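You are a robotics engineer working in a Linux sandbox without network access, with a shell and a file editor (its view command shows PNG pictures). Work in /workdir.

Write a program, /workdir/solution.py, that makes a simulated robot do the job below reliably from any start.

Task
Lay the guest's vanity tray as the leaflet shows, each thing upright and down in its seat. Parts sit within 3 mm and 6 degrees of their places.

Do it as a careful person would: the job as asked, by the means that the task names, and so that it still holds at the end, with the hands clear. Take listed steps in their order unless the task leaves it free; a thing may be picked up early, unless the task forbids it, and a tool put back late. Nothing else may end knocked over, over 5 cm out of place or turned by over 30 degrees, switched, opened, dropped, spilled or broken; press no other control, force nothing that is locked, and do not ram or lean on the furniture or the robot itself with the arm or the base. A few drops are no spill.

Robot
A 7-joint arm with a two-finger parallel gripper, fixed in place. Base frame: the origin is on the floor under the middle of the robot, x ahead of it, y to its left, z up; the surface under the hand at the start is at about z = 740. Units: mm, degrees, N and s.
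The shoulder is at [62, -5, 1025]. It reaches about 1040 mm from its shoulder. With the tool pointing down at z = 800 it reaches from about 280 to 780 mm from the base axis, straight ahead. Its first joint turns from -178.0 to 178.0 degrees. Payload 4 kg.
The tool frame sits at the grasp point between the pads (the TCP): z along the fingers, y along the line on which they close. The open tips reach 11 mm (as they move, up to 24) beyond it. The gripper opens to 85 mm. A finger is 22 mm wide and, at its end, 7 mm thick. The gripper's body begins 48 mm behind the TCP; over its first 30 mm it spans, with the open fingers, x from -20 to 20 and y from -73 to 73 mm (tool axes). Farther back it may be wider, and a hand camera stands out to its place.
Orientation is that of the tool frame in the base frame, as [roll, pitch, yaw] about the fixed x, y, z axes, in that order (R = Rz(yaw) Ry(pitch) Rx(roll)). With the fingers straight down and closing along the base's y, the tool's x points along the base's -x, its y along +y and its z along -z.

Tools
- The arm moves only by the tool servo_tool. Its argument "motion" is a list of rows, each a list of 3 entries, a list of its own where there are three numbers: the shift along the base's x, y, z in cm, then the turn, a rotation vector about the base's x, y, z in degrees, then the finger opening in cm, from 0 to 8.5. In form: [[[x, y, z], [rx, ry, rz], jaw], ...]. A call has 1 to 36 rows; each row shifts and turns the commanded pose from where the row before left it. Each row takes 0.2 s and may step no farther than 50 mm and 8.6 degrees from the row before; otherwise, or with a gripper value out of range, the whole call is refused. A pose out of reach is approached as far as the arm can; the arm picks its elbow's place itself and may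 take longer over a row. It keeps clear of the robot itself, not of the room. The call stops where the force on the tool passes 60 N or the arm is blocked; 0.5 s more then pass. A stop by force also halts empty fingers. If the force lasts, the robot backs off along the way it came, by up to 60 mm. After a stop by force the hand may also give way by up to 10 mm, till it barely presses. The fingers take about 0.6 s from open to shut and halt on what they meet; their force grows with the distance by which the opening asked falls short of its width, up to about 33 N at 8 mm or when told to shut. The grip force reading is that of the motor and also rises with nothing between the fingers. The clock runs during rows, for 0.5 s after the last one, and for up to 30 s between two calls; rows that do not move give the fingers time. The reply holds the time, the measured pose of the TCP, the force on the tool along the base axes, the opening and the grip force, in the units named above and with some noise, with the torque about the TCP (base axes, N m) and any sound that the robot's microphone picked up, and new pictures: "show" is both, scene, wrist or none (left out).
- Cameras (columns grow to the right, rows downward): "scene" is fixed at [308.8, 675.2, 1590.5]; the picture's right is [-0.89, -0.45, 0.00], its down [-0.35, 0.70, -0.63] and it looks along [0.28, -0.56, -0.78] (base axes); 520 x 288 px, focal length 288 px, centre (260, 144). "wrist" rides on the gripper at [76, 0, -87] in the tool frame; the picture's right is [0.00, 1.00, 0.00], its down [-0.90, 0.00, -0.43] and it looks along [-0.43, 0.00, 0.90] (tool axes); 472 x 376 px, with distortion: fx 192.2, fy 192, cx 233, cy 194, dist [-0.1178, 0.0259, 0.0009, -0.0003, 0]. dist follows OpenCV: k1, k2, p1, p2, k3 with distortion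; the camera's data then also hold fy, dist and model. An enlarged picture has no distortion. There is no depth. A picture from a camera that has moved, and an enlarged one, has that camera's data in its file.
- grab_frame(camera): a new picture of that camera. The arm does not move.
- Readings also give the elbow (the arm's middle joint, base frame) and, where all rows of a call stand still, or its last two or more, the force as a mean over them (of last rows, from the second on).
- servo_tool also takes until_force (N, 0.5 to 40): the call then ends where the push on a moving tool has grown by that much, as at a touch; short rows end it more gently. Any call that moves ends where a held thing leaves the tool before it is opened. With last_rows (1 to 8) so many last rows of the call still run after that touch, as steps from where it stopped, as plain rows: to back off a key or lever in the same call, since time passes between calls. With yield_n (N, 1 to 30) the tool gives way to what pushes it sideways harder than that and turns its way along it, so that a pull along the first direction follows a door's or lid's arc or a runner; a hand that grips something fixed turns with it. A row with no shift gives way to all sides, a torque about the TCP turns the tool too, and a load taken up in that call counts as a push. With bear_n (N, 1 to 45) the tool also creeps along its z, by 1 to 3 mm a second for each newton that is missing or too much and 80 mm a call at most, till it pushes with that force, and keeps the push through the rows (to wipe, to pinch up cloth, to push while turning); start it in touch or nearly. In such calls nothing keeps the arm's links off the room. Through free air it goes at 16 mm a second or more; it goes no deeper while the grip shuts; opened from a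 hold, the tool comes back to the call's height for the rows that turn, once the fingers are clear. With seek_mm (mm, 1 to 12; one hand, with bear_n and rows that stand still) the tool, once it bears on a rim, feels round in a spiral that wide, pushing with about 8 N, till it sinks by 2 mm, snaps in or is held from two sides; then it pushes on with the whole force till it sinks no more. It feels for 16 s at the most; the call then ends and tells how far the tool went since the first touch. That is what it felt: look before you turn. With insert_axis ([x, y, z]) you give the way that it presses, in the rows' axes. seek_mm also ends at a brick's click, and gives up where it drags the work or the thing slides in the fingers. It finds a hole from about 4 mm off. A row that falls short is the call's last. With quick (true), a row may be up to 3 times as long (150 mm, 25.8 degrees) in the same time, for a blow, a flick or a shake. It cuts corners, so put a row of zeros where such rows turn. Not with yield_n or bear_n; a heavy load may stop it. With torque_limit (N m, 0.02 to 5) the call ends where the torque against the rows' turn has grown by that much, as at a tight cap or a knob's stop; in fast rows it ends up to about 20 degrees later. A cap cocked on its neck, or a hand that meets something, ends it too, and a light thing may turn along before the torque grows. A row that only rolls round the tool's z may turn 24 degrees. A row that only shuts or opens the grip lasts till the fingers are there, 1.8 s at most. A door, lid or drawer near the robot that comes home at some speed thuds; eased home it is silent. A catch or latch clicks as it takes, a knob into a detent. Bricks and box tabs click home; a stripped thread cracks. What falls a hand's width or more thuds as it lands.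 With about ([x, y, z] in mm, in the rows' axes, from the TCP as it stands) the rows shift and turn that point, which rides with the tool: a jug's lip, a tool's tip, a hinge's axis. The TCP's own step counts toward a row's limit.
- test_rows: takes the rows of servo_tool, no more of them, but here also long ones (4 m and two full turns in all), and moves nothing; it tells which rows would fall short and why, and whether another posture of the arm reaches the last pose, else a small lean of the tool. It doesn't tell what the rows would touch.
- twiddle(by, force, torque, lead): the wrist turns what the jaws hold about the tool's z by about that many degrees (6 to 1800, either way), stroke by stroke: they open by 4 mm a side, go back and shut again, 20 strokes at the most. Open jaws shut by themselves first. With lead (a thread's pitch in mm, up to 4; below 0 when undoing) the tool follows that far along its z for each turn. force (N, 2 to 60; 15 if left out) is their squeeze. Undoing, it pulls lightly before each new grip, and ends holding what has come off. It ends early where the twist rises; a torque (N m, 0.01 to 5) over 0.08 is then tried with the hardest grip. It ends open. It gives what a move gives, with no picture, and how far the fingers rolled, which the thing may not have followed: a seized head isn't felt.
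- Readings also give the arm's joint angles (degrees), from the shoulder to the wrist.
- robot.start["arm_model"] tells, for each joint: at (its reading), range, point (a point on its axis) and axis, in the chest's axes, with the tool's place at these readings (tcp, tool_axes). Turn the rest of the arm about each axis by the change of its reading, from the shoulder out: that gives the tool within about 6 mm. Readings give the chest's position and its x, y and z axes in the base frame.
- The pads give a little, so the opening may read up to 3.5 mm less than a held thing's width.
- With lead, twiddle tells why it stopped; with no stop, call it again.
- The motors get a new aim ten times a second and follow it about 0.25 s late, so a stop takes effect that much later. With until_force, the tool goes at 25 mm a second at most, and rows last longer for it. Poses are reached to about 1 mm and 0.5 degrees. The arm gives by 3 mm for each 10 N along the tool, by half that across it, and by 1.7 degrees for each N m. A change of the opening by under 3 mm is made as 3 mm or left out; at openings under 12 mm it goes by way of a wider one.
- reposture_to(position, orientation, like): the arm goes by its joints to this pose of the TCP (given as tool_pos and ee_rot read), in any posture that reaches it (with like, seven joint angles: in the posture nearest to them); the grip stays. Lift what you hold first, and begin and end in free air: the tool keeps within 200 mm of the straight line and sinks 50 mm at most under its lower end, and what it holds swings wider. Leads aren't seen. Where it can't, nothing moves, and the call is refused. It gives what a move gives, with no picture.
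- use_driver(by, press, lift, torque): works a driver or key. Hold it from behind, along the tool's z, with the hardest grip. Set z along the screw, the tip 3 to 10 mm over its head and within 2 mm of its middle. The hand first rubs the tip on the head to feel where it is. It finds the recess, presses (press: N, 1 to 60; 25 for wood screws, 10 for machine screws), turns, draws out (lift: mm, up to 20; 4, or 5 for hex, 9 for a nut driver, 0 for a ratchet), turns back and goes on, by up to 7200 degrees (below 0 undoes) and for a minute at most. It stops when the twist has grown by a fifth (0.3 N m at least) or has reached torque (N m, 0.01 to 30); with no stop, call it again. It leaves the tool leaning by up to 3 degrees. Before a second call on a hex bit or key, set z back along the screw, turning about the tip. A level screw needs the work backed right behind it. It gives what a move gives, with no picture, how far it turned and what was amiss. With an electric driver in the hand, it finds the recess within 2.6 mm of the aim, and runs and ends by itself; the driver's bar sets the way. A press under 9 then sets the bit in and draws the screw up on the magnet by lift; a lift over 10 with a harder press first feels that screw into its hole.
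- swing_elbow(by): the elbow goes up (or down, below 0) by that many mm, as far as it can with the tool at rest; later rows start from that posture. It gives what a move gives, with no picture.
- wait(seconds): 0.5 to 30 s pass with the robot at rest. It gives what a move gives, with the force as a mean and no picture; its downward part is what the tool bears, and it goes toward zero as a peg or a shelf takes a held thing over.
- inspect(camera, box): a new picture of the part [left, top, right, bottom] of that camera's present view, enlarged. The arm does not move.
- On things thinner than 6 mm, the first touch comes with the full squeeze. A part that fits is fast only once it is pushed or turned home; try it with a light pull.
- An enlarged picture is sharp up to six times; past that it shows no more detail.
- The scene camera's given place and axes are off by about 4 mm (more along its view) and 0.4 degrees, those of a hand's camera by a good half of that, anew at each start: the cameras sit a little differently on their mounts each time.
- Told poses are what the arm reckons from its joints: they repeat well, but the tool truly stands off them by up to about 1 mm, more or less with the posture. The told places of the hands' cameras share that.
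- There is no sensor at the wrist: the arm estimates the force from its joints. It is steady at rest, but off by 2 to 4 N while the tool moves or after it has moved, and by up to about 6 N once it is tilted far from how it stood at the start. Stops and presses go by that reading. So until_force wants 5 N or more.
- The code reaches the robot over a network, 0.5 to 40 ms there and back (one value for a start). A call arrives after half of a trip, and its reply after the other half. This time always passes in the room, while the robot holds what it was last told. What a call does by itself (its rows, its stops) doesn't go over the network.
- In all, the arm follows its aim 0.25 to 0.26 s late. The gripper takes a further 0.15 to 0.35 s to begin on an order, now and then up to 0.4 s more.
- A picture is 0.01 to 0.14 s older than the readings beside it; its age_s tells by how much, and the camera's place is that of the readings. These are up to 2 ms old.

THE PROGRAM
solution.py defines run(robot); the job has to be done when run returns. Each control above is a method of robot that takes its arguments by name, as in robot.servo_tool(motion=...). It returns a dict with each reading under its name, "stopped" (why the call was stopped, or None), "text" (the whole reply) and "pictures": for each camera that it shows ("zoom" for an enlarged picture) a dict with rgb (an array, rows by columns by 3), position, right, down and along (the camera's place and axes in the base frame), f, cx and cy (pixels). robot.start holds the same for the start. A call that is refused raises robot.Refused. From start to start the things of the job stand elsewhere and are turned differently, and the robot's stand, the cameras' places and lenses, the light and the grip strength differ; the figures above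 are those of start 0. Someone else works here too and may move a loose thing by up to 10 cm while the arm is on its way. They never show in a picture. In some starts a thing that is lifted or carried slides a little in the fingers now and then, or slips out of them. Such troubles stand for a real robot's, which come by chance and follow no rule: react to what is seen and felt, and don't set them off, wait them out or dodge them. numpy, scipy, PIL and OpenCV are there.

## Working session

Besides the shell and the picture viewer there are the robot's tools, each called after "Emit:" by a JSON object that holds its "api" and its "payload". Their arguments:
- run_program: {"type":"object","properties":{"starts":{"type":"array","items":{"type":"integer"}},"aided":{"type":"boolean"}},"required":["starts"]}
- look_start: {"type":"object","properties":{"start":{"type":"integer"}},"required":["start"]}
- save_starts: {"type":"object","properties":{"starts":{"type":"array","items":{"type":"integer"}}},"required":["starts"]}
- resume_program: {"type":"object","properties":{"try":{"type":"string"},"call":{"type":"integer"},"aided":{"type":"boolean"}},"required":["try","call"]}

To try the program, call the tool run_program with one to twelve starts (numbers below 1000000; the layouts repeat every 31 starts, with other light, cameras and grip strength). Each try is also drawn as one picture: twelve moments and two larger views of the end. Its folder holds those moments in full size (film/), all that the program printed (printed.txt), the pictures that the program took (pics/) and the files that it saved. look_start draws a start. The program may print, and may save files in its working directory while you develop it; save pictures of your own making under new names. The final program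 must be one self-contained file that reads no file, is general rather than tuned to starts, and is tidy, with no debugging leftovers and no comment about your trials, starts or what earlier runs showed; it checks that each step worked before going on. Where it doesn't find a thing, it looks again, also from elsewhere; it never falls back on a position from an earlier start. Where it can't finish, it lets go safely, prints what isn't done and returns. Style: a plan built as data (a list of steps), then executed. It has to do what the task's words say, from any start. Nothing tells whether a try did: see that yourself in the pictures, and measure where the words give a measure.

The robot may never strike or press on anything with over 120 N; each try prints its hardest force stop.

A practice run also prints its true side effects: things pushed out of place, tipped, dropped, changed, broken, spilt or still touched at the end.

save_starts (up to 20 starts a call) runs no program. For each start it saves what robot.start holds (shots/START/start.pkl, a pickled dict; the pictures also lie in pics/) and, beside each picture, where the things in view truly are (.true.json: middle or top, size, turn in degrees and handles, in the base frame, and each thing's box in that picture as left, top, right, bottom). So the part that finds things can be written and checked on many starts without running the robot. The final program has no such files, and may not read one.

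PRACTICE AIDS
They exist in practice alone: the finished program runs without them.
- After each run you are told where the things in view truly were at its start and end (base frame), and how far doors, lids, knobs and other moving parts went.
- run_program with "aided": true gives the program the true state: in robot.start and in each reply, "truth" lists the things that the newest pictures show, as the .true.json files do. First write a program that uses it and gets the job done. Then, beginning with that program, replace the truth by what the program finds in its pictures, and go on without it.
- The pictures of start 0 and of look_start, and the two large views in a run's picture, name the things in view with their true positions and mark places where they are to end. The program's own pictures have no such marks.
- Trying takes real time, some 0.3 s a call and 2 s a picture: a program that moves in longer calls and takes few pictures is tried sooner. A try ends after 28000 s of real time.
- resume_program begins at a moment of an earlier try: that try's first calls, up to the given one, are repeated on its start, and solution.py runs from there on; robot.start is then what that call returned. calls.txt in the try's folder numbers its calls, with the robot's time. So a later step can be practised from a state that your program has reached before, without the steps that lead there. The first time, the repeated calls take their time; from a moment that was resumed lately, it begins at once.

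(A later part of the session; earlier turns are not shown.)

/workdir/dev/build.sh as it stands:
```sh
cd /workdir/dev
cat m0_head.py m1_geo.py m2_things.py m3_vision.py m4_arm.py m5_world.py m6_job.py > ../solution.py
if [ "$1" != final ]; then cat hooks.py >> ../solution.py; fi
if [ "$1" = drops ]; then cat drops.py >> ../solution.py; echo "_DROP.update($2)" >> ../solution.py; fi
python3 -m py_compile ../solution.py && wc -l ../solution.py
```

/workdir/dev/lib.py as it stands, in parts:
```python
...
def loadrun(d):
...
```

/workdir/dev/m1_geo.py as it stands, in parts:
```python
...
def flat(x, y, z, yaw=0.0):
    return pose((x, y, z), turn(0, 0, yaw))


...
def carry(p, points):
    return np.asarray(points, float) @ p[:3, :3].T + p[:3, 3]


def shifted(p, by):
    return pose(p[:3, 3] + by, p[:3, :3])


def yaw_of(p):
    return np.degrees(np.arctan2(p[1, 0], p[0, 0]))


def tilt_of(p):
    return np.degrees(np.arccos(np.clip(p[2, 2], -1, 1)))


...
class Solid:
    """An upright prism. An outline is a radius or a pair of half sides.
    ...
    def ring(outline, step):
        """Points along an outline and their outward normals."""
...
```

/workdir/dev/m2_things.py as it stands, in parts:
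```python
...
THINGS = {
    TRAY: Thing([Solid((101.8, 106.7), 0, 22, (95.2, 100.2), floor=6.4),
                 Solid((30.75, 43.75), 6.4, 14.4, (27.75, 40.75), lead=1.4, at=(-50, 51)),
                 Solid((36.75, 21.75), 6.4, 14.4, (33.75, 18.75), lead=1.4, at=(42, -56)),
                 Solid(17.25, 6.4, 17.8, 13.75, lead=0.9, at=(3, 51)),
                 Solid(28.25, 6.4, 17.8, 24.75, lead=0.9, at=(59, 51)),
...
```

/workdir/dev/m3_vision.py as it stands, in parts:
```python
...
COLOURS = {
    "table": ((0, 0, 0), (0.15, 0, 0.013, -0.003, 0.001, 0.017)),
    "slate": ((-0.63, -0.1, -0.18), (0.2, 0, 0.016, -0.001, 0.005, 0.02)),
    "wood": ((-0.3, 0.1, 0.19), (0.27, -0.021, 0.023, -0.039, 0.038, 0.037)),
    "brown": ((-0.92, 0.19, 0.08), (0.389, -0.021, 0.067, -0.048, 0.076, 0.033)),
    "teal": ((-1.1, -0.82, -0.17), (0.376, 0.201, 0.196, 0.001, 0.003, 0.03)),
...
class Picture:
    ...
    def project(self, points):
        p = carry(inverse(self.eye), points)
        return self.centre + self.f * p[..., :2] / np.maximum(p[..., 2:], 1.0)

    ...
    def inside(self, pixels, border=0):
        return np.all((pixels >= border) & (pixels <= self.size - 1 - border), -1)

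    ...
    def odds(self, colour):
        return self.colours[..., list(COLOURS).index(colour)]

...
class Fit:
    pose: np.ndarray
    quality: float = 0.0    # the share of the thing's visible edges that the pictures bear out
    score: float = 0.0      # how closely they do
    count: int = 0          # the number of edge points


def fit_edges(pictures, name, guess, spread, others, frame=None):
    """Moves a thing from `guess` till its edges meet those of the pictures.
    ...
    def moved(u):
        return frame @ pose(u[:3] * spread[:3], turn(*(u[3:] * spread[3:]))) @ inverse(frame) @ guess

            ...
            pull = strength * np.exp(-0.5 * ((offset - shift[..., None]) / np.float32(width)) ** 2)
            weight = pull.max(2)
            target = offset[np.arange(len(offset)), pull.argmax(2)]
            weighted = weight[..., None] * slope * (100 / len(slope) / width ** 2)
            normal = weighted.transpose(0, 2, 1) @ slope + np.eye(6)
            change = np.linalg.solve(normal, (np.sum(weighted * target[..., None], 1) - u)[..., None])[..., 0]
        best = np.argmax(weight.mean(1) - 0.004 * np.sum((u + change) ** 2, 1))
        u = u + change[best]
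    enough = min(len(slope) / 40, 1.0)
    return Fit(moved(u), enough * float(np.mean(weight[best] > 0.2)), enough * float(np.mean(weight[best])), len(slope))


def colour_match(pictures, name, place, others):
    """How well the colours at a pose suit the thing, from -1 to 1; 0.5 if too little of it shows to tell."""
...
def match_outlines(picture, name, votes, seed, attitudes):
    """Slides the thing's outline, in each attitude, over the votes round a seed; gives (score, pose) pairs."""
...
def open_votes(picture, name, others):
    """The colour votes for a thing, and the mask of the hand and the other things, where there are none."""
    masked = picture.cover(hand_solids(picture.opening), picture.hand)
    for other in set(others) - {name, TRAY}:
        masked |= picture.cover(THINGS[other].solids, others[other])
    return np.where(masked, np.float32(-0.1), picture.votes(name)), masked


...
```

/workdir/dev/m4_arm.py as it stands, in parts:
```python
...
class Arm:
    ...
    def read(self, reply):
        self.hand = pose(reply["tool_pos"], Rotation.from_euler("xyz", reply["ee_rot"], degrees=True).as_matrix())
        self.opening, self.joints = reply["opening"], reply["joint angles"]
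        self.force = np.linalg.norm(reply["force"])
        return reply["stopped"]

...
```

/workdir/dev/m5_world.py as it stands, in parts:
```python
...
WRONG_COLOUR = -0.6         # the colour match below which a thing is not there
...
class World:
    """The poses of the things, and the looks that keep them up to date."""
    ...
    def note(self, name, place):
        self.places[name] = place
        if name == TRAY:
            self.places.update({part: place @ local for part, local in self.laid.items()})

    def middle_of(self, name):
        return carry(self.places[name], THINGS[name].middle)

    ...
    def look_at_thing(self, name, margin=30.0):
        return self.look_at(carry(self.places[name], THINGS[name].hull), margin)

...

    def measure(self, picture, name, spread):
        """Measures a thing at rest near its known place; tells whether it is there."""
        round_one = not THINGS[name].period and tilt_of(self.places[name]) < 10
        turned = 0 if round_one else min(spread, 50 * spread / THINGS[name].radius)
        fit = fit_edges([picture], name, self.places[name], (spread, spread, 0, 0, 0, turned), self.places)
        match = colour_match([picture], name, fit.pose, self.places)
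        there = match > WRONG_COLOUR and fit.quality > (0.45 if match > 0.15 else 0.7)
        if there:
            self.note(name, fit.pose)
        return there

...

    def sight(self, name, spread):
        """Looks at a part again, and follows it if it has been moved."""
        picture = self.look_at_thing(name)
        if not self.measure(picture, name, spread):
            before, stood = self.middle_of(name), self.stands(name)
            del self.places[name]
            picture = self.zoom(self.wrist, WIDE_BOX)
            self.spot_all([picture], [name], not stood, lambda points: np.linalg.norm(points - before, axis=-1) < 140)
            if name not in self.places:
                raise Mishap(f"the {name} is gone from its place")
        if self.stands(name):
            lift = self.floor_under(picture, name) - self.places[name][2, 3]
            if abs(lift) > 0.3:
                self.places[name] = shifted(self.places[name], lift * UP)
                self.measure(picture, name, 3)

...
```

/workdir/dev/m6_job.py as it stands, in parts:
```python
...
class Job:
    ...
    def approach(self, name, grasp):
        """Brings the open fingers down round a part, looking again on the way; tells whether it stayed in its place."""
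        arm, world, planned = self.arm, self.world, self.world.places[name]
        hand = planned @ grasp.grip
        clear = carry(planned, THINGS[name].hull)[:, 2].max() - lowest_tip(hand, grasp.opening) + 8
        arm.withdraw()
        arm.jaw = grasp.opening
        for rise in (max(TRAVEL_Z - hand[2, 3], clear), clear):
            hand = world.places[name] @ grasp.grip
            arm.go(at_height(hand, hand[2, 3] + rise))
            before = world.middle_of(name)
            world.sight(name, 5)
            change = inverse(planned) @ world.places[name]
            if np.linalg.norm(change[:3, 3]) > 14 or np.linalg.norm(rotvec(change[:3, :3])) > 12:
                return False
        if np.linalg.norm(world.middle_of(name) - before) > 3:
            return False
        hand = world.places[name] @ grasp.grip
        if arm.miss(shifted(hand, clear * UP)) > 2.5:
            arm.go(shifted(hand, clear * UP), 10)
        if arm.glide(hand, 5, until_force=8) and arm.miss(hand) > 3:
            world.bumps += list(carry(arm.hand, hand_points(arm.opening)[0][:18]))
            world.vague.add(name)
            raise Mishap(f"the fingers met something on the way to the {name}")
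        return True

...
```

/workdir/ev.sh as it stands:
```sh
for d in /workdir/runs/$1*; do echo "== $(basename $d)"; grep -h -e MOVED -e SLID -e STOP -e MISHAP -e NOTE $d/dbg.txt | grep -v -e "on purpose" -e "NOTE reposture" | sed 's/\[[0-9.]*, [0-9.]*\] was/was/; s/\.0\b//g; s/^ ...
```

View /workdir/runs/028_start124/film.png

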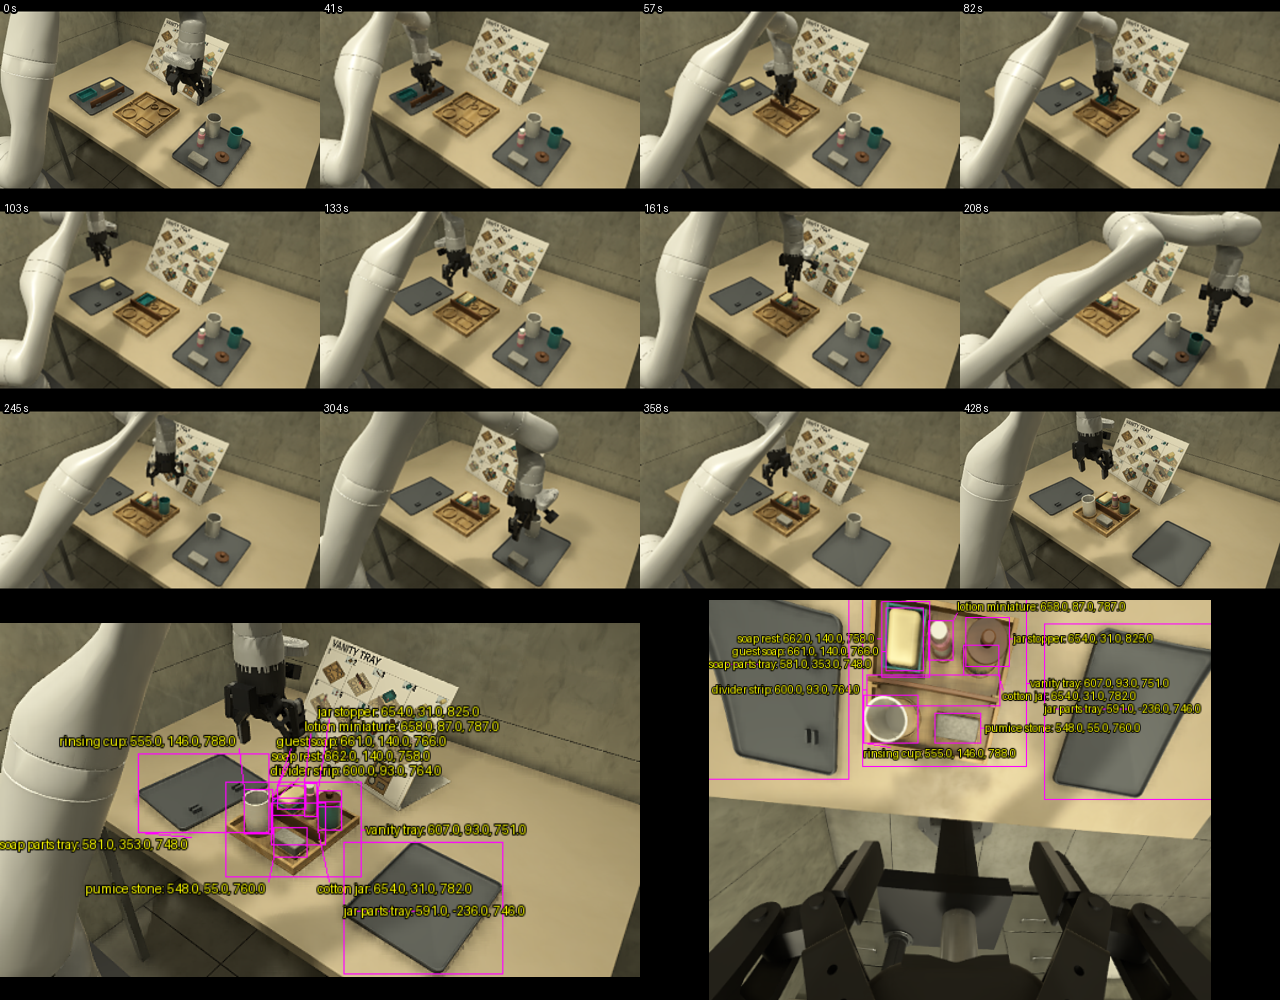

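```bash
cd /workdir; bash dev/build.sh
```

```text
1709 ../solution.py
```

Emit:
{"api": "run_program", "payload": {"starts": [124,126,139], "aided": true}}

```text
start 124: the program ran to its end; ended at 435 s after 259 calls; force stops 0; side effects: none; picture: runs/029_start124/film.png
truly, at the start (base frame, mm): vanity tray middle [605.0, 93.0, 751.0], turned -94.0 degrees; divider strip middle [574.0, 299.0, 762.0], turned 172.0 degrees; soap rest middle [526.0, 396.0, 756.0], turned -98.0 degrees; guest soap middle [645.0, 380.0, 760.0], turned -98.0 degrees; lotion miniature middle [583.0, -189.0, 785.0], turned -93.0 degrees; cotton jar middle [664.0, -287.0, 780.0], turned -93.0 degrees; jar stopper middle [574.0, -282.0, 759.0], turned -93.0 degrees; pumice stone middle [507.0, -222.0, 758.0], turned -93.0 degrees; rinsing cup middle [668.0, -193.0, 786.0], turned -93.0 degrees; jar parts tray middle [591.0, -236.0, 746.0], turned -93.0 degrees
truly, at the end (base frame, mm): vanity tray middle [606.0, 94.0, 751.0], turned -94.0 degrees; divider strip middle [599.0, 95.0, 764.0], turned -94.0 degrees; soap rest middle [660.0, 140.0, 758.0], turned -94.0 degrees; guest soap middle [661.0, 140.0, 766.0], turned -94.0 degrees; lotion miniature middle [656.0, 87.0, 787.0], turned -81.0 degrees; cotton jar middle [653.0, 31.0, 782.0], turned -6.0 degrees; jar stopper middle [653.0, 31.0, 825.0], turned -67.0 degrees; pumice stone middle [547.0, 56.0, 760.0], turned 86.0 degrees; rinsing cup middle [554.0, 147.0, 788.0], turned -68.0 degrees; jar parts tray middle [591.0, -236.0, 746.0], turned -93.0 degrees; soap parts tray middle [581.0, 353.0, 748.0], turned -98.0 degrees
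Trouble: the part slipped out of the fingers.
Trouble: the rinsing cup is gone from its place.
The tray is laid.

start 126: the program ran to its end; ended at 361 s after 210 calls; force stops 0; side effects: none; picture: runs/029_start126/film.png
truly, at the start (base frame, mm): vanity tray middle [544.0, 154.0, 751.0], turned -98.0 degrees; divider strip middle [525.0, 378.0, 762.0], turned 171.0 degrees; soap rest middle [480.0, 476.0, 756.0], turned -99.0 degrees; guest soap middle [598.0, 457.0, 760.0], turned -99.0 degrees; lotion miniature middle [552.0, -126.0, 785.0], turned -90.0 degrees; cotton jar middle [637.0, -219.0, 780.0], turned -90.0 degrees; jar stopper middle [547.0, -220.0, 759.0], turned -90.0 degrees; pumice stone middle [477.0, -163.0, 758.0], turned -90.0 degrees; rinsing cup middle [637.0, -125.0, 786.0], turned -90.0 degrees; jar parts tray middle [562.0, -173.0, 746.0], turned -90.0 degrees
truly, at the end (base frame, mm): vanity tray middle [545.0, 154.0, 751.0], turned -98.0 degrees; divider strip middle [538.0, 156.0, 764.0], turned -98.0 degrees; soap rest middle [603.0, 196.0, 758.0], turned -98.0 degrees; guest soap middle [602.0, 196.0, 766.0], turned -98.0 degrees; lotion miniature middle [596.0, 144.0, 787.0], turned -39.0 degrees; cotton jar middle [587.0, 88.0, 782.0], turned -8.0 degrees; jar stopper middle [588.0, 88.0, 825.0], turned -53.0 degrees; pumice stone middle [483.0, 121.0, 760.0], turned 82.0 degrees; rinsing cup middle [497.0, 212.0, 788.0], turned -53.0 degrees; jar parts tray middle [562.0, -173.0, 746.0], turned -90.0 degrees; soap parts tray middle [533.0, 432.0, 748.0], turned -99.0 degrees
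The tray is laid.

start 139: the program ran to its end; ended at 358 s after 213 calls; force stops 0; side effects: none; picture: runs/029_start139/film.png
truly, at the start (base frame, mm): vanity tray middle [695.0, 97.0, 751.0], turned -74.0 degrees; divider strip middle [645.0, 340.0, 762.0], turned 161.0 degrees; soap rest middle [618.0, 444.0, 756.0], turned -109.0 degrees; guest soap middle [731.0, 405.0, 760.0], turned -109.0 degrees; lotion miniature middle [690.0, -137.0, 785.0], turned -81.0 degrees; cotton jar middle [789.0, -216.0, 780.0], turned -81.0 degrees; jar stopper middle [700.0, -231.0, 759.0], turned -81.0 degrees; pumice stone middle [622.0, -185.0, 758.0], turned -81.0 degrees; rinsing cup middle [774.0, -124.0, 786.0], turned -81.0 degrees
truly, at the end (base frame, mm): vanity tray middle [696.0, 97.0, 751.0], turned -74.0 degrees; divider strip middle [689.0, 95.0, 764.0], turned 106.0 degrees; soap rest middle [730.0, 160.0, 758.0], turned -74.0 degrees; guest soap middle [730.0, 160.0, 766.0], turned -74.0 degrees; lotion miniature middle [746.0, 108.0, 787.0], turned -50.0 degrees; cotton jar middle [761.0, 55.0, 782.0], turned -80.0 degrees; jar stopper middle [761.0, 55.0, 825.0], turned -65.0 degrees; pumice stone middle [654.0, 41.0, 760.0], turned -74.0 degrees; rinsing cup middle [628.0, 130.0, 788.0], turned -50.0 degrees; soap parts tray middle [663.0, 392.0, 748.0], turned -109.0 degrees
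The tray is laid.
```

```bash
cd /workdir; bash ev.sh 029 12; grep -n -B22 "cup is gone" runs/029_start124/dbg.txt | cut -c1-190 | tail -24; sed -n 1,25p dev/show.py
```

```text
== 029_start124
SLID lotion miniature [1.6, -0.8, 3.3] tilt 2 was 0
STOP stopped in row 7: the held thing left the tool
MISHAP put the part slipped out of the fingers
NOTE seated false pumice stone
MISHAP approach the rinsing cup is gone from its place
NOTE seated false rinsing cup
== 029_start126
NOTE centred
== 029_start139
NOTE centred
512-  #200 pic 68
513-  #201 t=335 13 [617.3, 57.5, 905.1] [179.9, 0.0, -70.2] F [-1.9, 1.7, 0.6] op 84.8 J4,40,-1,73,1,65,-76  
514-  #202 pic 69
515-      fit vanity tray (3, 3, 0.7, 0.1, 0.1, 1) q=0.84/0.60 [604.6, 94.5, 740.0] yaw -94.2 tilt 0.1 by [0.5, 1.1, -0.0]
516-      fit vanity tray (3, 3, 0.7, 0.1, 0.1, 1) q=0.84/0.60 [604.9, 94.1, 740.3] yaw -94.1 tilt 0.0 by [0.7, 0.7, 0.3]
517-      fit vanity tray (3, 3, 0.7, 0.1, 0.1, 1) q=0.87/0.63 [604.9, 94.2, 740.3] yaw -94.3 tilt 0.1 by [0.8, 0.8, 0.3]
518-seated pumice stone
519-      fit pumice stone (0.4, 0.4, 0, 0, 0, 1) q=0.81/0.55 [546.0, 57.1, 746.0] yaw -93.9 tilt 0.0 by [0.1, 0.6, 0.0]
520-      fit pumice stone (3, 3, 4, 4, 4, 2) q=0.83/0.62 [546.2, 57.5, 747.1] yaw -93.4 tilt 1.4 by [0.3, 1.0, -1.9]
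521-centre pumice stone
522-lay rinsing cup
523-grasp_for_seat rinsing cup
524-   -> lean 0 opening 80 target [552.6, 148.2, 746.0] yaw 25.8 tilt 0.0
525-approach rinsing cup
526-  #203 t=339 10 [668.0, -191.5, 904.8] [-180.0, 0.1, -15.0] F [0.4, 3.0, 1.2] op 80.0 J-22,53,-14,50,11,77,-3  
527-  #204 pic 70
528-      fit rinsing cup (5, 5, 0, 0, 0, 0) q=0.94/0.66 [667.3, -191.8, 744.0] yaw 0.0 tilt 0.0 by [-1.1, -0.2, 0.0]
529-  #205 t=340 3 [667.9, -192.0, 849.2] [179.9, 0.1, -15.2] F [-0.9, 0.4, 2.4] op 80.0 J-23,55,-13,55,11,70,-4  
530-  #206 pic 71
531-      fit rinsing cup (5, 5, 0, 0, 0, 0) q=0.56/0.38 [667.1, -191.1, 744.0] yaw 0.0 tilt 0.0 by [-0.2, 0.7, 0.0]
532-  #207 pic 72
533-      spot rinsing cup 1.10 [667.3, -191.8, 744.0] yaw 0.0 tilt 0.0
534:MISHAP approach the rinsing cup is gone from its place
from lib import *
import sys
# show.py k cols run:idx,idx ...   (r: raw)
k=float(sys.argv[1]); ims=[]
for a in sys.argv[3:]:
  run_,idx=a.split(':'); L=loadrun(run_)
  for i in idx.split(','):
    raw=i.endswith('r'); v=L[int(i.rstrip('r'))]; best={}
    for f in v['fits']:
        if f[0] not in best or f[2]>best[f[0]][2]+.04: best[f[0]]=f
    oth=dict(v['places']); oth.update({n:f[1] for n,f in best.items()})
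    im=draw(v['P'],[] if raw else [(n,f[1]) for n,f in best.items()],oth,k=k)
    cv2.putText(im,run_[4:]+':'+i,(5,22),0,.7,(255,255,255),2); ims.append(im)
grid(ims,int(sys.argv[2]),'a.png')
```

```bash
cd /workdir/dev; python3 show.py 1.0 2 029_start124:70r,71r,71,72r; cat lib.py | head -50; cat t_cm.py
```

```text
import glob,pickle,time
for _f in ('m0_head','m1_geo','m2_things','m3_vision','m4_arm','m5_world','m6_job'):
    exec(compile(open(f'/workdir/dev/{_f}.py').read(),f'/workdir/dev/{_f}.py','exec'))
def draw(pic,items,others={},k=2):
    im=cv2.resize(pic.rgb[:,:,::-1],None,fx=k,fy=k,interpolation=cv2.INTER_CUBIC)
    for n,p in items:
        P,uv,nn=pic.edges(n,p,{a:b for a,b in others.items() if a!=n})
        if len(P)==0: continue
        o,s=pic.ridges(uv,nn,4,3); ok=(s*np.exp(-.5*(o/.8)**2)).max(1)>.2
        for a,g in zip(uv,ok): cv2.circle(im,tuple(np.round((a+.5)*k-.5).astype(int)),1 if k>1 else 0,(0,255,0) if g else (0,0,255),-1)
    return im
def grid(ims,cols,out):
    h=max(i.shape[0] for i in ims); w=max(i.shape[1] for i in ims); M=np.zeros((h*((len(ims)+cols-1)//cols),w*cols,3),np.uint8)
    for k,i in enumerate(ims): M[k//cols*h:k//cols*h+i.shape[0],k%cols*w:k%cols*w+i.shape[1]]=i
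    cv2.imwrite('/workdir/v/'+out,M)
def load6(f):
    L=pickle.load(open(f,'rb')); T={t['name']:t for v in L for t in v['truth']}
    cams={'scene':Camera('scene',L[0]['pic']),'wrist':Camera('wrist',L[1]['pic'])}
    P=[(v['tag'],Picture(cams[v['cam']],v['pic'],pose(v['p'],v['R']),v['opening'])) for v in L]
    return P,{n:flat(*t['centre'][:2],t['foot_top_z'][0],t['yaw']) for n,t in T.items()}

def loadrun(d):
    L=pickle.load(open(f'/workdir/runs/{d}/log.pkl','rb')); P=[]
    for v in L:
        v['pic']['rgb']=cv2.imdecode(v['pic']['rgb'],1)
        c=Camera(v['cam'],v['pic'])
        if v['cam']=='wrist': c.offset=v['offset']; c.tint=v['tint']
        v['P']=Picture(c,v['pic'],v['hand'],v['opening'])
        v['T']={t['name']:t for t in v['truth'] or []}
    return L
from lib import *
import sys,collections
def core(thing):
    return np.vstack([(s.hull-(s.at+(s.z0+s.z1)/2*UP))*k+(s.at+(s.z0+s.z1)/2*UP) for s in thing.solids for k in (0.85,0.5)])
def cm2(picture,name,place,others):
    points=carry(place,core(THINGS[name])); pixels=picture.project(points)
    seen=picture.inside(pixels)&~picture.hidden(points,{o:p for o,p in others.items() if o!=name})
    if seen.mean()<0.25: return None
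    c,r=np.round(pixels[seen]).astype(int).T
    return float(picture.votes(name)[r,c].mean())
R=collections.defaultdict(list)
for d in sorted(glob.glob('/workdir/runs/01[13]*')):
    L=loadrun(d.split('/')[-1]); T={}
    for v in L:
        T.update(v['T'])
        if 'review' not in v['stack'] or not v['fits']: continue
        tray=v['fits'][0][1]; P={TRAY:tray}; there={}
        for s in PLAN:
            P[s.part]=P[s.base]@flat(*s.seat)
            there[s.part]=s.part in T and np.linalg.norm(carry(P[s.part],THINGS[s.part].middle)-T[s.part]['centre'])<6
        oth={n:p for n,p in P.items() if n==TRAY or there[n]}
        for s in PLAN:
            if s.base!=TRAY and not there[s.base]: continue
            if any(o.base==s.part and there[o.part] for o in PLAN): continue
            R[s.part,there[s.part]].append((colour_match(v['P'],s.part,P[s.part],oth),cm2(v['P'],s.part,P[s.part],oth)))
        R[TRAY,True].append((colour_match(v['P'],TRAY,tray,oth),cm2(v['P'],TRAY,tray,oth)))
for k in sorted(R):
    o=''
    for j in (0,1):
        a=[x[j] for x in R[k] if x[j] is not None]
        o+=f"  none {len(R[k])-len(a):3d} "+(str(np.round(np.percentile(a,[0,5,50,95,100]),2)) if a else '')
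    print(k,len(R[k]),o)
```

View /workdir/v/a.png

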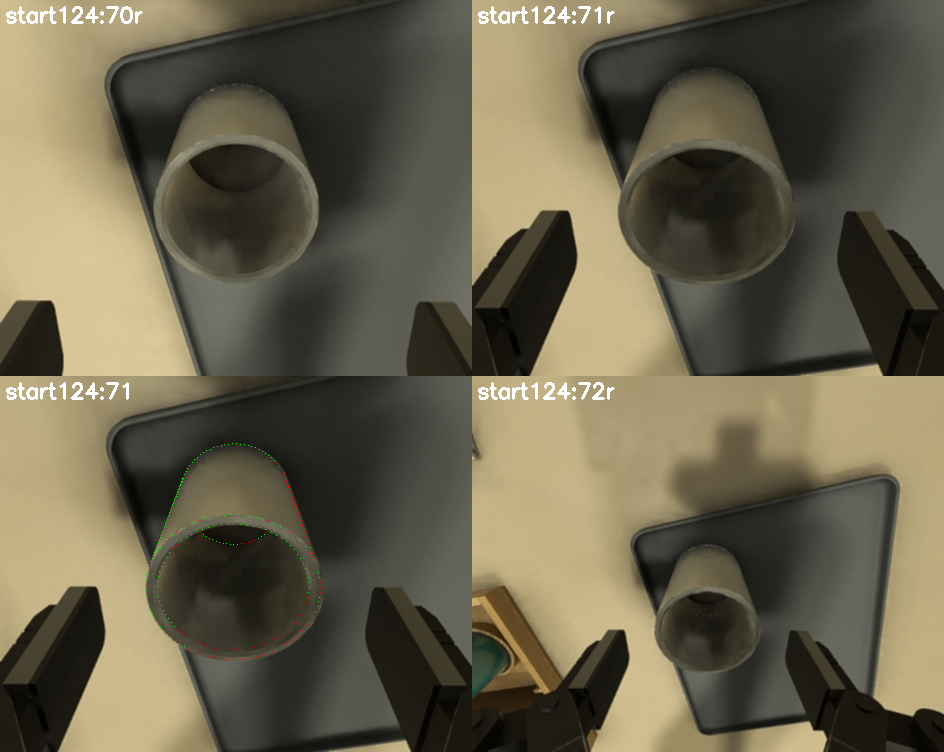

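```bash
cd /workdir/dev; cat > t_cup.py <<'E'
from lib import *
L=loadrun('029_start124')
for i in (69,70,71,72):
    v=L[i]; P=v['P']; p=flat(667.3,-191.8,744)
    logs = np.log(cv2.GaussianBlur(P.rgb.astype(np.float32), (0, 0), 0.8) + 8)
    print(i,colour_match([P],'rinsing cup',p,v['places']),{c:round(float(P.odds(c).mean()),2) for c in COLOURS},v['tint'])
    pts=np.round(P.project(carry(p,THINGS['rinsing cup'].core))).astype(int); pts=pts[P.inside(pts)]
    if len(pts): print('   ',{c:round(float(P.odds(c)[pts[:,1],pts[:,0]].mean()),2) for c in COLOURS}, P.rgb[pts[:,1],pts[:,0]].mean(0))
E
python3 t_cup.py
```

```text
69 0.5 {'table': 0.57, 'slate': 0.03, 'wood': 0.17, 'brown': 0.05, 'teal': 0.0, 'yellow': 0.03, 'pink': 0.0, 'pale': 0.06, 'paper': 0.0, 'black': 0.08} [0.09082976 0.28446921]
70 0.32674298 {'table': 0.31, 'slate': 0.45, 'wood': 0.0, 'brown': 0.0, 'teal': 0.0, 'yellow': 0.0, 'pink': 0.0, 'pale': 0.11, 'paper': 0.0, 'black': 0.12} [0.09082976 0.28446921]
    {'table': 0.1, 'slate': 0.01, 'wood': 0.0, 'brown': 0.01, 'teal': 0.0, 'yellow': 0.01, 'pink': 0.0, 'pale': 0.46, 'paper': 0.0, 'black': 0.4} [71.41666667 67.48809524 52.4702381 ]
71 0.05753917 {'table': 0.3, 'slate': 0.37, 'wood': 0.0, 'brown': 0.0, 'teal': 0.0, 'yellow': 0.0, 'pink': 0.0, 'pale': 0.1, 'paper': 0.0, 'black': 0.22} [0.09082976 0.28446921]
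    {'table': 0.24, 'slate': 0.0, 'wood': 0.0, 'brown': 0.0, 'teal': 0.0, 'yellow': 0.01, 'pink': 0.0, 'pale': 0.32, 'paper': 0.0, 'black': 0.42} [69.01785714 64.51190476 48.77380952]
72 0.15428548 {'table': 0.58, 'slate': 0.18, 'wood': 0.03, 'brown': 0.01, 'teal': 0.0, 'yellow': 0.0, 'pink': 0.0, 'pale': 0.05, 'paper': 0.0, 'black': 0.14} [0.09082976 0.28446921]
    {'table': 0.18, 'slate': 0.0, 'wood': 0.0, 'brown': 0.0, 'teal': 0.0, 'yellow': 0.01, 'pink': 0.0, 'pale': 0.35, 'paper': 0.0, 'black': 0.44} [68.5297619  64.28571429 49.01785714]
```

```bash
cd /workdir/dev; cat > t_sight.py <<'E'
from lib import *
import sys,collections
R=collections.defaultdict(list); rng=np.random.default_rng(0)
for d in sorted(glob.glob('/workdir/runs/02[4579]*')):
    L=loadrun(d.split('/')[-1])
    for i,v in enumerate(L):
        if not v['stack'] or v['stack'][-1]!='approach' or not v['fits']: continue
        n,p,q,g,sp,oth,fr=v['fits'][0]
        if n not in v['T'] or sp[0]!=5: continue
        e=np.linalg.norm(carry(p,THINGS[n].middle)-v['T'][n]['centre']); m=colour_match([v['P']],n,p,oth)
        R[n,e<4].append((q,m,d[-12:]+':%d'%i))
        a=rng.uniform(0,6.28); g2=shifted(g,rng.uniform(18,60)*np.array([np.cos(a),np.sin(a),0]))
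        f=fit_edges([v['P']],n,g2,sp,oth); e=np.linalg.norm(carry(f.pose,THINGS[n].middle)-v['T'][n]['centre'])
        if e>6: R[n,'fake'].append((f.quality,colour_match([v['P']],n,f.pose,oth),d[-12:]+':%d'%i))
pickle.dump(dict(R),open('/tmp/sight.pkl','wb'))
for k in sorted(R,key=str):
    a=np.array([r[:2] for r in R[k]]); old=(a[:,1]>-.6)&(a[:,0]>np.where(a[:,1]>.15,.45,.7)); new=(a[:,1]>-.6)&(a[:,0]>np.interp(a[:,1],[-.4,.15],[.7,.45]))
    print(k,len(a),'q',np.round(np.percentile(a[:,0],[0,5,50,95,100]),2),'m',np.round(np.percentile(a[:,1],[0,5,50,100]),2),'pass',old.sum(),new.sum())
E
time python3 t_sight.py
```

```text
('cotton jar', 'fake') 68 q [0.03 0.05 0.14 0.28 0.37] m [-0.99 -0.99 -0.35  0.77] pass 0 0
('cotton jar', np.False_) 4 q [0.61 0.62 0.65 0.68 0.69] m [0.77 0.78 0.87 0.92] pass 4 4
('cotton jar', np.True_) 64 q [0.48 0.68 0.82 0.91 0.92] m [0.35 0.59 0.76 0.94] pass 64 64
('divider strip', 'fake') 68 q [0.02 0.07 0.64 0.87 0.91] m [-1.   -1.   -0.52  0.99] pass 30 32
('divider strip', np.False_) 6 q [0.94 0.94 0.96 0.99 0.99] m [0.98 0.98 0.99 1.  ] pass 6 6
('divider strip', np.True_) 62 q [0.8  0.88 0.97 1.   1.  ] m [0.87 0.96 0.99 1.  ] pass 62 62
('guest soap', 'fake') 65 q [0.06 0.15 0.31 0.55 0.66] m [-1.   -1.   -0.67  0.55] pass 4 8
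('guest soap', np.False_) 18 q [0.18 0.23 0.83 1.   1.  ] m [-1.   -0.88  0.98  1.  ] pass 16 16
('guest soap', np.True_) 48 q [0.86 0.97 1.   1.   1.  ] m [0.79 0.9  0.98 0.99] pass 48 48
('jar stopper', 'fake') 60 q [0.   0.03 0.09 0.18 0.21] m [-1.   -1.   -0.92  0.26] pass 0 0
('jar stopper', np.False_) 2 q [0.42 0.44 0.68 0.91 0.94] m [0.81 0.81 0.89 0.98] pass 1 1
('jar stopper', np.True_) 58 q [0.58 0.61 0.78 0.92 0.96] m [0.84 0.88 0.98 1.  ] pass 58 58
('lotion miniature', 'fake') 60 q [0.01 0.02 0.16 0.28 0.32] m [-1.   -1.   -0.97  0.93] pass 0 0
('lotion miniature', np.True_) 60 q [0.74 0.77 0.86 0.95 0.98] m [0.7  0.75 0.82 0.91] pass 60 60
('pumice stone', 'fake') 67 q [0.   0.1  0.31 0.49 0.79] m [-1.   -1.   -0.8   0.98] pass 4 4
('pumice stone', np.False_) 19 q [0.07 0.67 0.83 0.99 0.99] m [-0.95  0.67  0.98  0.99] pass 18 18
('pumice stone', np.True_) 48 q [0.66 0.81 0.89 0.97 0.99] m [0.22 0.49 0.89 0.99] pass 48 48
('rinsing cup', 'fake') 73 q [0.02 0.03 0.12 0.29 0.41] m [-0.99 -0.92 -0.19  0.85] pass 0 0
('rinsing cup', np.False_) 4 q [0.52 0.53 0.6  0.61 0.61] m [0.48 0.49 0.62 0.73] pass 4 4
('rinsing cup', np.True_) 72 q [0.52 0.66 0.89 0.96 0.98] m [-0.36 -0.    0.43  0.94] pass 71 72
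('soap rest', 'fake') 65 q [0.06 0.12 0.24 0.46 0.62] m [-0.57 -0.46 -0.13  0.99] pass 6 6
('soap rest', np.False_) 3 q [0.34 0.37 0.61 0.86 0.89] m [-0.38 -0.24  0.98  0.99] pass 2 2
('soap rest', np.True_) 63 q [0.66 0.71 0.82 0.94 0.96] m [0.62 0.75 0.93 0.99] pass 63 63
real	1m21.138s
user	1m20.622s
sys	0m0.580s
```

```bash
cd /workdir/dev; cat > t_help.py <<'E'
from lib import *
import sys,os
# things whose true place changed before the robot first took them
for d in sorted(glob.glob('/workdir/runs/0[12]*')):
    if not os.path.exists(d+'/log.pkl') or 'DROP' in open(d+'/dbg.txt').read(): continue
    L=pickle.load(open(d+'/log.pkl','rb')); last={}; taken=set(); out=[]
    for v in L:
        taken.add(v.get('part'))
        for t in v['truth'] or []:
            n=t['name']; c=np.array(t['centre'][:2]+[t['yaw']])
            if n in last and n not in taken and np.linalg.norm((c-last[n])[:2])>6: out.append('%s%s@%s'%(n,(c-last[n]).astype(int).tolist(),(v.get('stack') or ['-'])[-1][:4]))
            last[n]=c
    if out: print(os.path.basename(d),' '.join(out))
E
python3 t_help.py | cut -c1-170
```

```text
010_start1 divider strip[47, -218, -260]@- soap rest[148, -268, 10]@- guest soap[29, -246, 10]@- lotion miniature[67, 238, -74]@- cotton jar[-17, 25, -1]@- cotton jar[-17
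010_start10 divider strip[34, -203, -263]@- soap rest[139, -254, 6]@- guest soap[21, -235, 6]@- lotion miniature[76, 217, 28]@- cotton jar[4, 266, 88]@- jar stopper[93, 2
010_start11 divider strip[-23, -249, 60]@- soap rest[132, -258, -30]@- guest soap[26, -312, -30]@- lotion miniature[91, 187, 12]@- cotton jar[-1, 221, 72]@- jar stopper[8
010_start12 divider strip[37, -200, 81]@- soap rest[172, -225, -9]@- guest soap[54, -250, -9]@- lotion miniature[53, 218, 32]@- cotton jar[-37, 253, 81]@- jar stopper[54,
010_start13 divider strip[71, -194, 87]@- soap rest[195, -227, -3]@- guest soap[74, -236, -2]@- lotion miniature[70, 211, 32]@- cotton jar[-31, 222, 77]@- jar stopper[55,
010_start14 divider strip[28, -183, -273]@- soap rest[148, -228, -3]@- guest soap[28, -227, -3]@- lotion miniature[28, 219, 26]@- cotton jar[-75, 242, 76]@- jar stopper[1
010_start15 divider strip[44, -245, -54]@- soap rest[113, -285, 35]@- lotion miniature[54, 246, 31]@- cotton jar[-28, 271, -14]@- jar stopper[60, 286, 16]@- pumice stone[
010_start9 divider strip[22, -241, 75]@- soap rest[157, -284, -15]@- lotion miniature[46, 216, 22]@- cotton jar[-18, 274, 52]@- jar stopper[35, 49, 3]@- jar stopper[5, 6,
011_start1 soap rest[15, -50, -1]@appr
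013_start15 guest soap[-59, 7, 1]@appr guest soap[-26, 4, 0]@appr
013_start18 soap rest[19, -47, 0]@appr
020_start32 pumice stone[46, -36, 0]@appr
020_start33 pumice stone[57, -15, -6]@appr pumice stone[25, -6, 1]@appr pumice stone[8, -2, 0]@appr
020_start35 soap rest[26, -35, 0]@appr
021_start41 jar stopper[59, 13, -3]@appr jar stopper[6, 1, 1]@appr
021_start42 soap rest[18, -24, 0]@appr
021_start44 cotton jar[-27, 13, 0]@appr
022_start42 jar stopper[67, 20, -1]@appr
023_start48 soap rest[5, -52, 1]@appr
024_start72 guest soap[-56, 24, 0]@appr guest soap[-14, 6, 0]@appr
025_start74 soap rest[11, -36, -2]@appr
025_start81 guest soap[-74, 2, -2]@appr
```

```bash
cd /workdir/dev; python3 - <<'E'
s=open('m5_world.py').read()
a=s[s.index("    def measure(self, picture, name, spread):"):s.index("        if there:\n            self.note(name, fit.pose)")]
b='''    def measure(self, picture, name, *spreads):
        """Measures a thing at rest near its known place, the nearer the likelier; tells whether it is there."""
        thing, place = THINGS[name], self.places[name]
        turning = min(1, 50 / thing.radius) if thing.period or tilt_of(place) >= 10 else 0
        fits = {spread: fit_edges([picture], name, place, (spread, spread, 0, 0, 0, turning * min(spread, 6)), self.places)
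                for spread in spreads}
        fit = fits[max(spreads, key=lambda spread: fits[spread].score - spread / 300)]
        match = colour_match([picture], name, fit.pose, self.places)
        there = match > WRONG_COLOUR and fit.quality > np.interp(match, [-0.3, 0.15], [0.7, 0.45])
'''
s=s.replace(a,b)
a='''    def sight(self, name, spread):
        """Looks at a part again, and follows it if it has been moved."""
        picture = self.look_at_thing(name)
        if not self.measure(picture, name, spread):
'''
b='''    def sight(self, name):
        """Looks at a part again, and follows it if it has been moved."""
        picture = self.look_at_thing(name)
        if not self.measure(picture, name, 5, 20):
'''
assert a in s
s=s.replace(a,b); open('m5_world.py','w').write(s)
s=open('m6_job.py').read(); assert 'world.sight(name, 5)' in s
open('m6_job.py','w').write(s.replace('world.sight(name, 5)','world.sight(name)'))
E
cat > t_sight.py <<'E'
from lib import *
import sys,collections
R=collections.defaultdict(lambda:np.zeros(9,int)); rng=np.random.default_rng(0); tt=0
def meas(v,n,g,oth,*sp):
    w=World.__new__(World); w.places=dict(oth); w.places[n]=g; w.laid={}
    return (w.places[n] if w.measure(v['P'],n,*sp) else None)
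for d in sorted(glob.glob('/workdir/runs/'+sys.argv[1]+'*')):
    L=loadrun(d.split('/')[-1])
    for i,v in enumerate(L):
        if not v['stack'] or v['stack'][-1]!='approach' or not v['fits']: continue
        n,p,q,g,sp,oth,fr=v['fits'][0]
        if n not in v['T'] or sp[0]!=5 or q<.45 or np.linalg.norm(carry(p,THINGS[n].middle)[:2]-v['T'][n]['centre'][:2])>6: continue
        k=n if tilt_of(p)<3 else 'fallen'
        t=time.time(); a=meas(v,n,g,oth,5,20); tt=max(tt,time.time()-t)
        e=None if a is None else np.linalg.norm((a-p)[:3,3])
        R[k][0 if e is None else 1 if e<.7 else 2]+=1
        if e is None or e>=.7: print(d[-12:],i,n,e)
        an=rng.normal(0,.15)+np.radians(yaw_of(p)+rng.choice([0,90,180,270])); g2=shifted(g,rng.uniform(15,50)*np.array([np.cos(an),np.sin(an),0]))
        for j,sp in ((3,(5,)),(6,(5,20))):
            a=meas(v,n,g2,oth,*sp); R[k][j+(0 if a is None else 1 if np.linalg.norm((a-p)[:3,3])<3 else 2)]+=1
print('present: lost same other | moved, old: lost right wrong | moved, new',tt)
for k in R: print(k,R[k])
E
python3 t_sight.py '02[4-9]' | tail -30
```

```text
Traceback (most recent call last):
  File "/workdir/dev/t_sight.py", line 8, in <module>
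    L=loadrun(d.split('/')[-1])
  File "/workdir/dev/lib.py", line 23, in loadrun
    L=pickle.load(open(f'/workdir/runs/{d}/log.pkl','rb')); P=[]
                  ~~~~^^^^^^^^^^^^^^^^^^^^^^^^^^^^^^^^^^^
FileNotFoundError: [Errno 2] No such file or directory: '/workdir/runs/028_start124/log.pkl'
```

```bash
cd /workdir/dev; python3 t_sight.py '02[45679]' | tail -30
```

```text
present: lost same other | moved, old: lost right wrong | moved, new 0.2527332305908203
divider strip [ 0 82  0 42  1 39  3 41 38]
soap rest [ 0 77  0 60  4 13 21 47  9]
guest soap [ 0 81  0 62  4 15 53 19  9]
lotion miniature [ 0 76  0 75  0  1 59 17  0]
cotton jar [ 0 84  0 79  5  0 59 25  0]
jar stopper [ 0 75  0 75  0  0 45 30  0]
pumice stone [ 0 82  0 71  4  7 63 11  8]
rinsing cup [ 0 90  0 81  9  0 34 56  0]
fallen [ 0 58  0 50  5  3 24 31  3]
```

```bash
cd /workdir/dev; cp old/c6/m5_world.py m5_world.py; python3 - <<'E'
s=open('m3_vision.py').read()
a='''    count: int = 0          # the number of edge points
'''
b=a+'''    firmness: float = 0.0   # the quality of those edges that fix it in its least sure level direction
'''
assert a in s; s=s.replace(a,b)
a='''    enough = min(len(slope) / 40, 1.0)
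    return Fit(moved(u), enough * float(np.mean(weight[best] > 0.2)), enough * float(np.mean(weight[best])), len(slope))
'''
b='''    enough, met = min(len(slope) / 40, 1.0), weight[best] > 0.2
    holds = (slope[:, :2] @ Solid.ring(1, 0.2)[1][:, :2].T) ** 2
    return Fit(moved(u), enough * met.mean(), enough * weight[best].mean(), len(slope),
               np.min(met @ holds / (holds.sum(0) + 1e-9)))
'''
assert a in s; s=s.replace(a,b); open('m3_vision.py','w').write(s)
E
cat > t_sight.py <<'E'
from lib import *
import sys,collections
R=collections.defaultdict(list); rng=np.random.default_rng(0)
for d in sorted(glob.glob('/workdir/runs/'+sys.argv[1]+'*')):
    L=loadrun(d.split('/')[-1])
    for i,v in enumerate(L):
        if not v['stack'] or v['stack'][-1]!='approach' or not v['fits']: continue
        n,p,q,g,sp,oth,fr=v['fits'][0]
        if n not in v['T'] or sp[0]!=5 or q<.45 or np.linalg.norm(carry(p,THINGS[n].middle)[:2]-v['T'][n]['centre'][:2])>6: continue
        k=n if tilt_of(p)<3 else 'fallen'
        f=fit_edges([v['P']],n,g,sp,oth); R[k,'there'].append((f.firmness,d[-12:]+':%d'%i))
        an=rng.normal(0,.15)+np.radians(yaw_of(p)+rng.choice([0,90,180,270])); g2=shifted(g,rng.uniform(15,50)*np.array([np.cos(an),np.sin(an),0]))
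        f=fit_edges([v['P']],n,g2,sp,oth); m=colour_match([v['P']],n,f.pose,oth)
        if np.linalg.norm((f.pose-p)[:3,3])>4 and m>-.6 and f.quality>np.interp(m,[-.3,.15],[.7,.45]): R[k,'wrong'].append((f.firmness,d[-12:]+':%d'%i))
for k in sorted(R): a=sorted(R[k]); print(k,len(a),np.round(np.percentile([x[0] for x in a],[0,3,25,50,75,90,100]),2),a[0 if k[1]=='there' else -1][1])
E
python3 t_sight.py '02[45679]' | tail -30
```

```text
('cotton jar', 'there') 84 [0.38 0.59 0.74 0.78 0.84 0.88 0.93] /024_start64:36
('divider strip', 'there') 82 [0.14 0.24 0.93 0.97 0.98 0.99 1.  ] /024_start64:7
('divider strip', 'wrong') 39 [0.   0.01 0.04 0.13 0.23 0.52 0.8 ] /024_start63:7
('fallen', 'there') 58 [0.48 0.54 0.67 0.72 0.79 0.9  0.99] /027_start97:84
('fallen', 'wrong') 3 [0.15 0.16 0.23 0.3  0.4  0.45 0.49] /026_start99:88
('guest soap', 'there') 81 [0.42 0.44 0.98 1.   1.   1.   1.  ] 029_start126:20
('guest soap', 'wrong') 15 [0.11 0.12 0.34 0.48 0.55 0.61 0.64] /024_start46:33
('jar stopper', 'there') 75 [0.45 0.49 0.64 0.71 0.83 0.87 0.95] /024_start67:45
('lotion miniature', 'there') 76 [0.56 0.64 0.73 0.77 0.88 0.91 0.97] /025_start80:28
('lotion miniature', 'wrong') 1 [0.37 0.37 0.37 0.37 0.37 0.37 0.37] /027_start97:39
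('pumice stone', 'there') 82 [0.42 0.49 0.75 0.84 0.89 0.95 0.99] 026_start101:78
('pumice stone', 'wrong') 7 [0.05 0.05 0.09 0.12 0.23 0.32 0.42] /027_start97:63
('rinsing cup', 'there') 90 [0.53 0.55 0.77 0.86 0.92 0.94 0.98] 029_start124:71
('soap rest', 'there') 77 [0.49 0.62 0.68 0.77 0.88 0.92 0.95] 029_start139:13
('soap rest', 'wrong') 11 [0.15 0.15 0.22 0.26 0.28 0.3  0.33] /025_start77:13
```

```bash
cd /workdir/dev; cp old/c6/m3_vision.py m3_vision.py; python3 - <<'E'
s=open('m5_world.py').read()
a=s[s.index("    def measure(self, picture, name, spread):"):s.index("        if there:\n            self.note(name, fit.pose)")]
b='''    def measure(self, picture, name, spread, *rivals):
        """Measures a thing at rest near its known place, or near a rival that fits better; tells whether it is there."""
        round_one = not THINGS[name].period and tilt_of(self.places[name]) < 10
        turned = 0 if round_one else min(spread, 50 * spread / THINGS[name].radius)
        fits = [fit_edges([picture], name, place, (spread, spread, 0, 0, 0, turned), self.places)
                for place in (self.places[name], *rivals)]
        fit = max(fits, key=lambda fit: fit.score + 0.02 * (fit is fits[0]))
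        match = colour_match([picture], name, fit.pose, self.places)
        there = match > WRONG_COLOUR and fit.quality > np.interp(match, [-0.3, 0.15], [0.7, 0.45])
'''
s=s.replace(a,b)
a='''    def sight(self, name, spread):
        """Looks at a part again, and follows it if it has been moved."""
        picture = self.look_at_thing(name)
        if not self.measure(picture, name, spread):
'''
b='''    def sight(self, name):
        """Looks at a part again, and follows it if it has been moved."""
        picture, place = self.look_at_thing(name), self.places[name]
        # A part that has been slid along itself still meets most of its old edges; its colour shows the shift.
        votes = open_votes(picture, name, self.places)[0]
        rivals = [shifted(place, (seen - place)[:3, 3] * [1, 1, 0])
                  for _, seen in match_outlines(picture, name, votes, self.middle_of(name), [place[:3, :3]])]
        if not self.measure(picture, name, 5, *rivals):
'''
assert a in s
s=s.replace(a,b); open('m5_world.py','w').write(s)
E
cat > t_sight.py <<'E'
from lib import *
import sys,collections
R=collections.defaultdict(lambda:np.zeros(9,int)); rng=np.random.default_rng(0)
def meas(v,n,g,oth,new):
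    w=World.__new__(World); w.places=dict(oth); w.places[n]=g; w.laid={}; P=v['P']
    rivals=[shifted(g,(seen-g)[:3,3]*[1,1,0]) for _,seen in match_outlines(P,n,open_votes(P,n,w.places)[0],w.middle_of(n),[g[:3,:3]])] if new else []
    return (w.places[n] if w.measure(P,n,5,*rivals) else None)
for d in sorted(glob.glob('/workdir/runs/'+sys.argv[1]+'*')):
    L=loadrun(d.split('/')[-1])
    for i,v in enumerate(L):
        if not v['stack'] or v['stack'][-1]!='approach' or not v['fits']: continue
        n,p,q,g,sp,oth,fr=v['fits'][0]
        if n not in v['T'] or sp[0]!=5 or q<.45 or np.linalg.norm(carry(p,THINGS[n].middle)[:2]-v['T'][n]['centre'][:2])>6: continue
        k=n if tilt_of(p)<3 else 'fallen'
        a=meas(v,n,g,oth,1)
        e=None if a is None else np.linalg.norm((a-p)[:3,3])
        R[k][0 if e is None else 1 if e<.7 else 2]+=1
        if e is None or e>=.7: print(d[-12:],i,n,e)
        an=rng.normal(0,.15)+np.radians(yaw_of(p)+rng.choice([0,90,180,270])); g2=shifted(g,rng.uniform(15,50)*np.array([np.cos(an),np.sin(an),0]))
        for j,new in ((3,0),(6,1)):
            a=meas(v,n,g2,oth,new); R[k][j+(0 if a is None else 1 if np.linalg.norm((a-p)[:3,3])<4 else 2)]+=1
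print('present: lost same other | moved, old: lost right wrong | moved, new')
for k in R: print(k,R[k])
E
python3 t_sight.py '02[45679]' | tail -30
```

```text
/026_start97 52 lotion miniature 1.7617474245612323
/027_start99 31 divider strip 1.016099086791589
present: lost same other | moved, old: lost right wrong | moved, new
divider strip [ 0 81  1 42  1 39 27 23 32]
soap rest [ 0 77  0 60  6 11  0 77  0]
guest soap [ 0 81  0 62  4 15  0 81  0]
lotion miniature [ 0 76  0 75  0  1  0 76  0]
cotton jar [ 0 84  0 79  5  0  0 84  0]
jar stopper [ 0 75  0 75  0  0  3 72  0]
pumice stone [ 0 82  0 71  4  7  2 80  0]
rinsing cup [ 0 90  0 81  9  0  3 87  0]
fallen [ 0 57  1 50  5  3  6 51  1]
```

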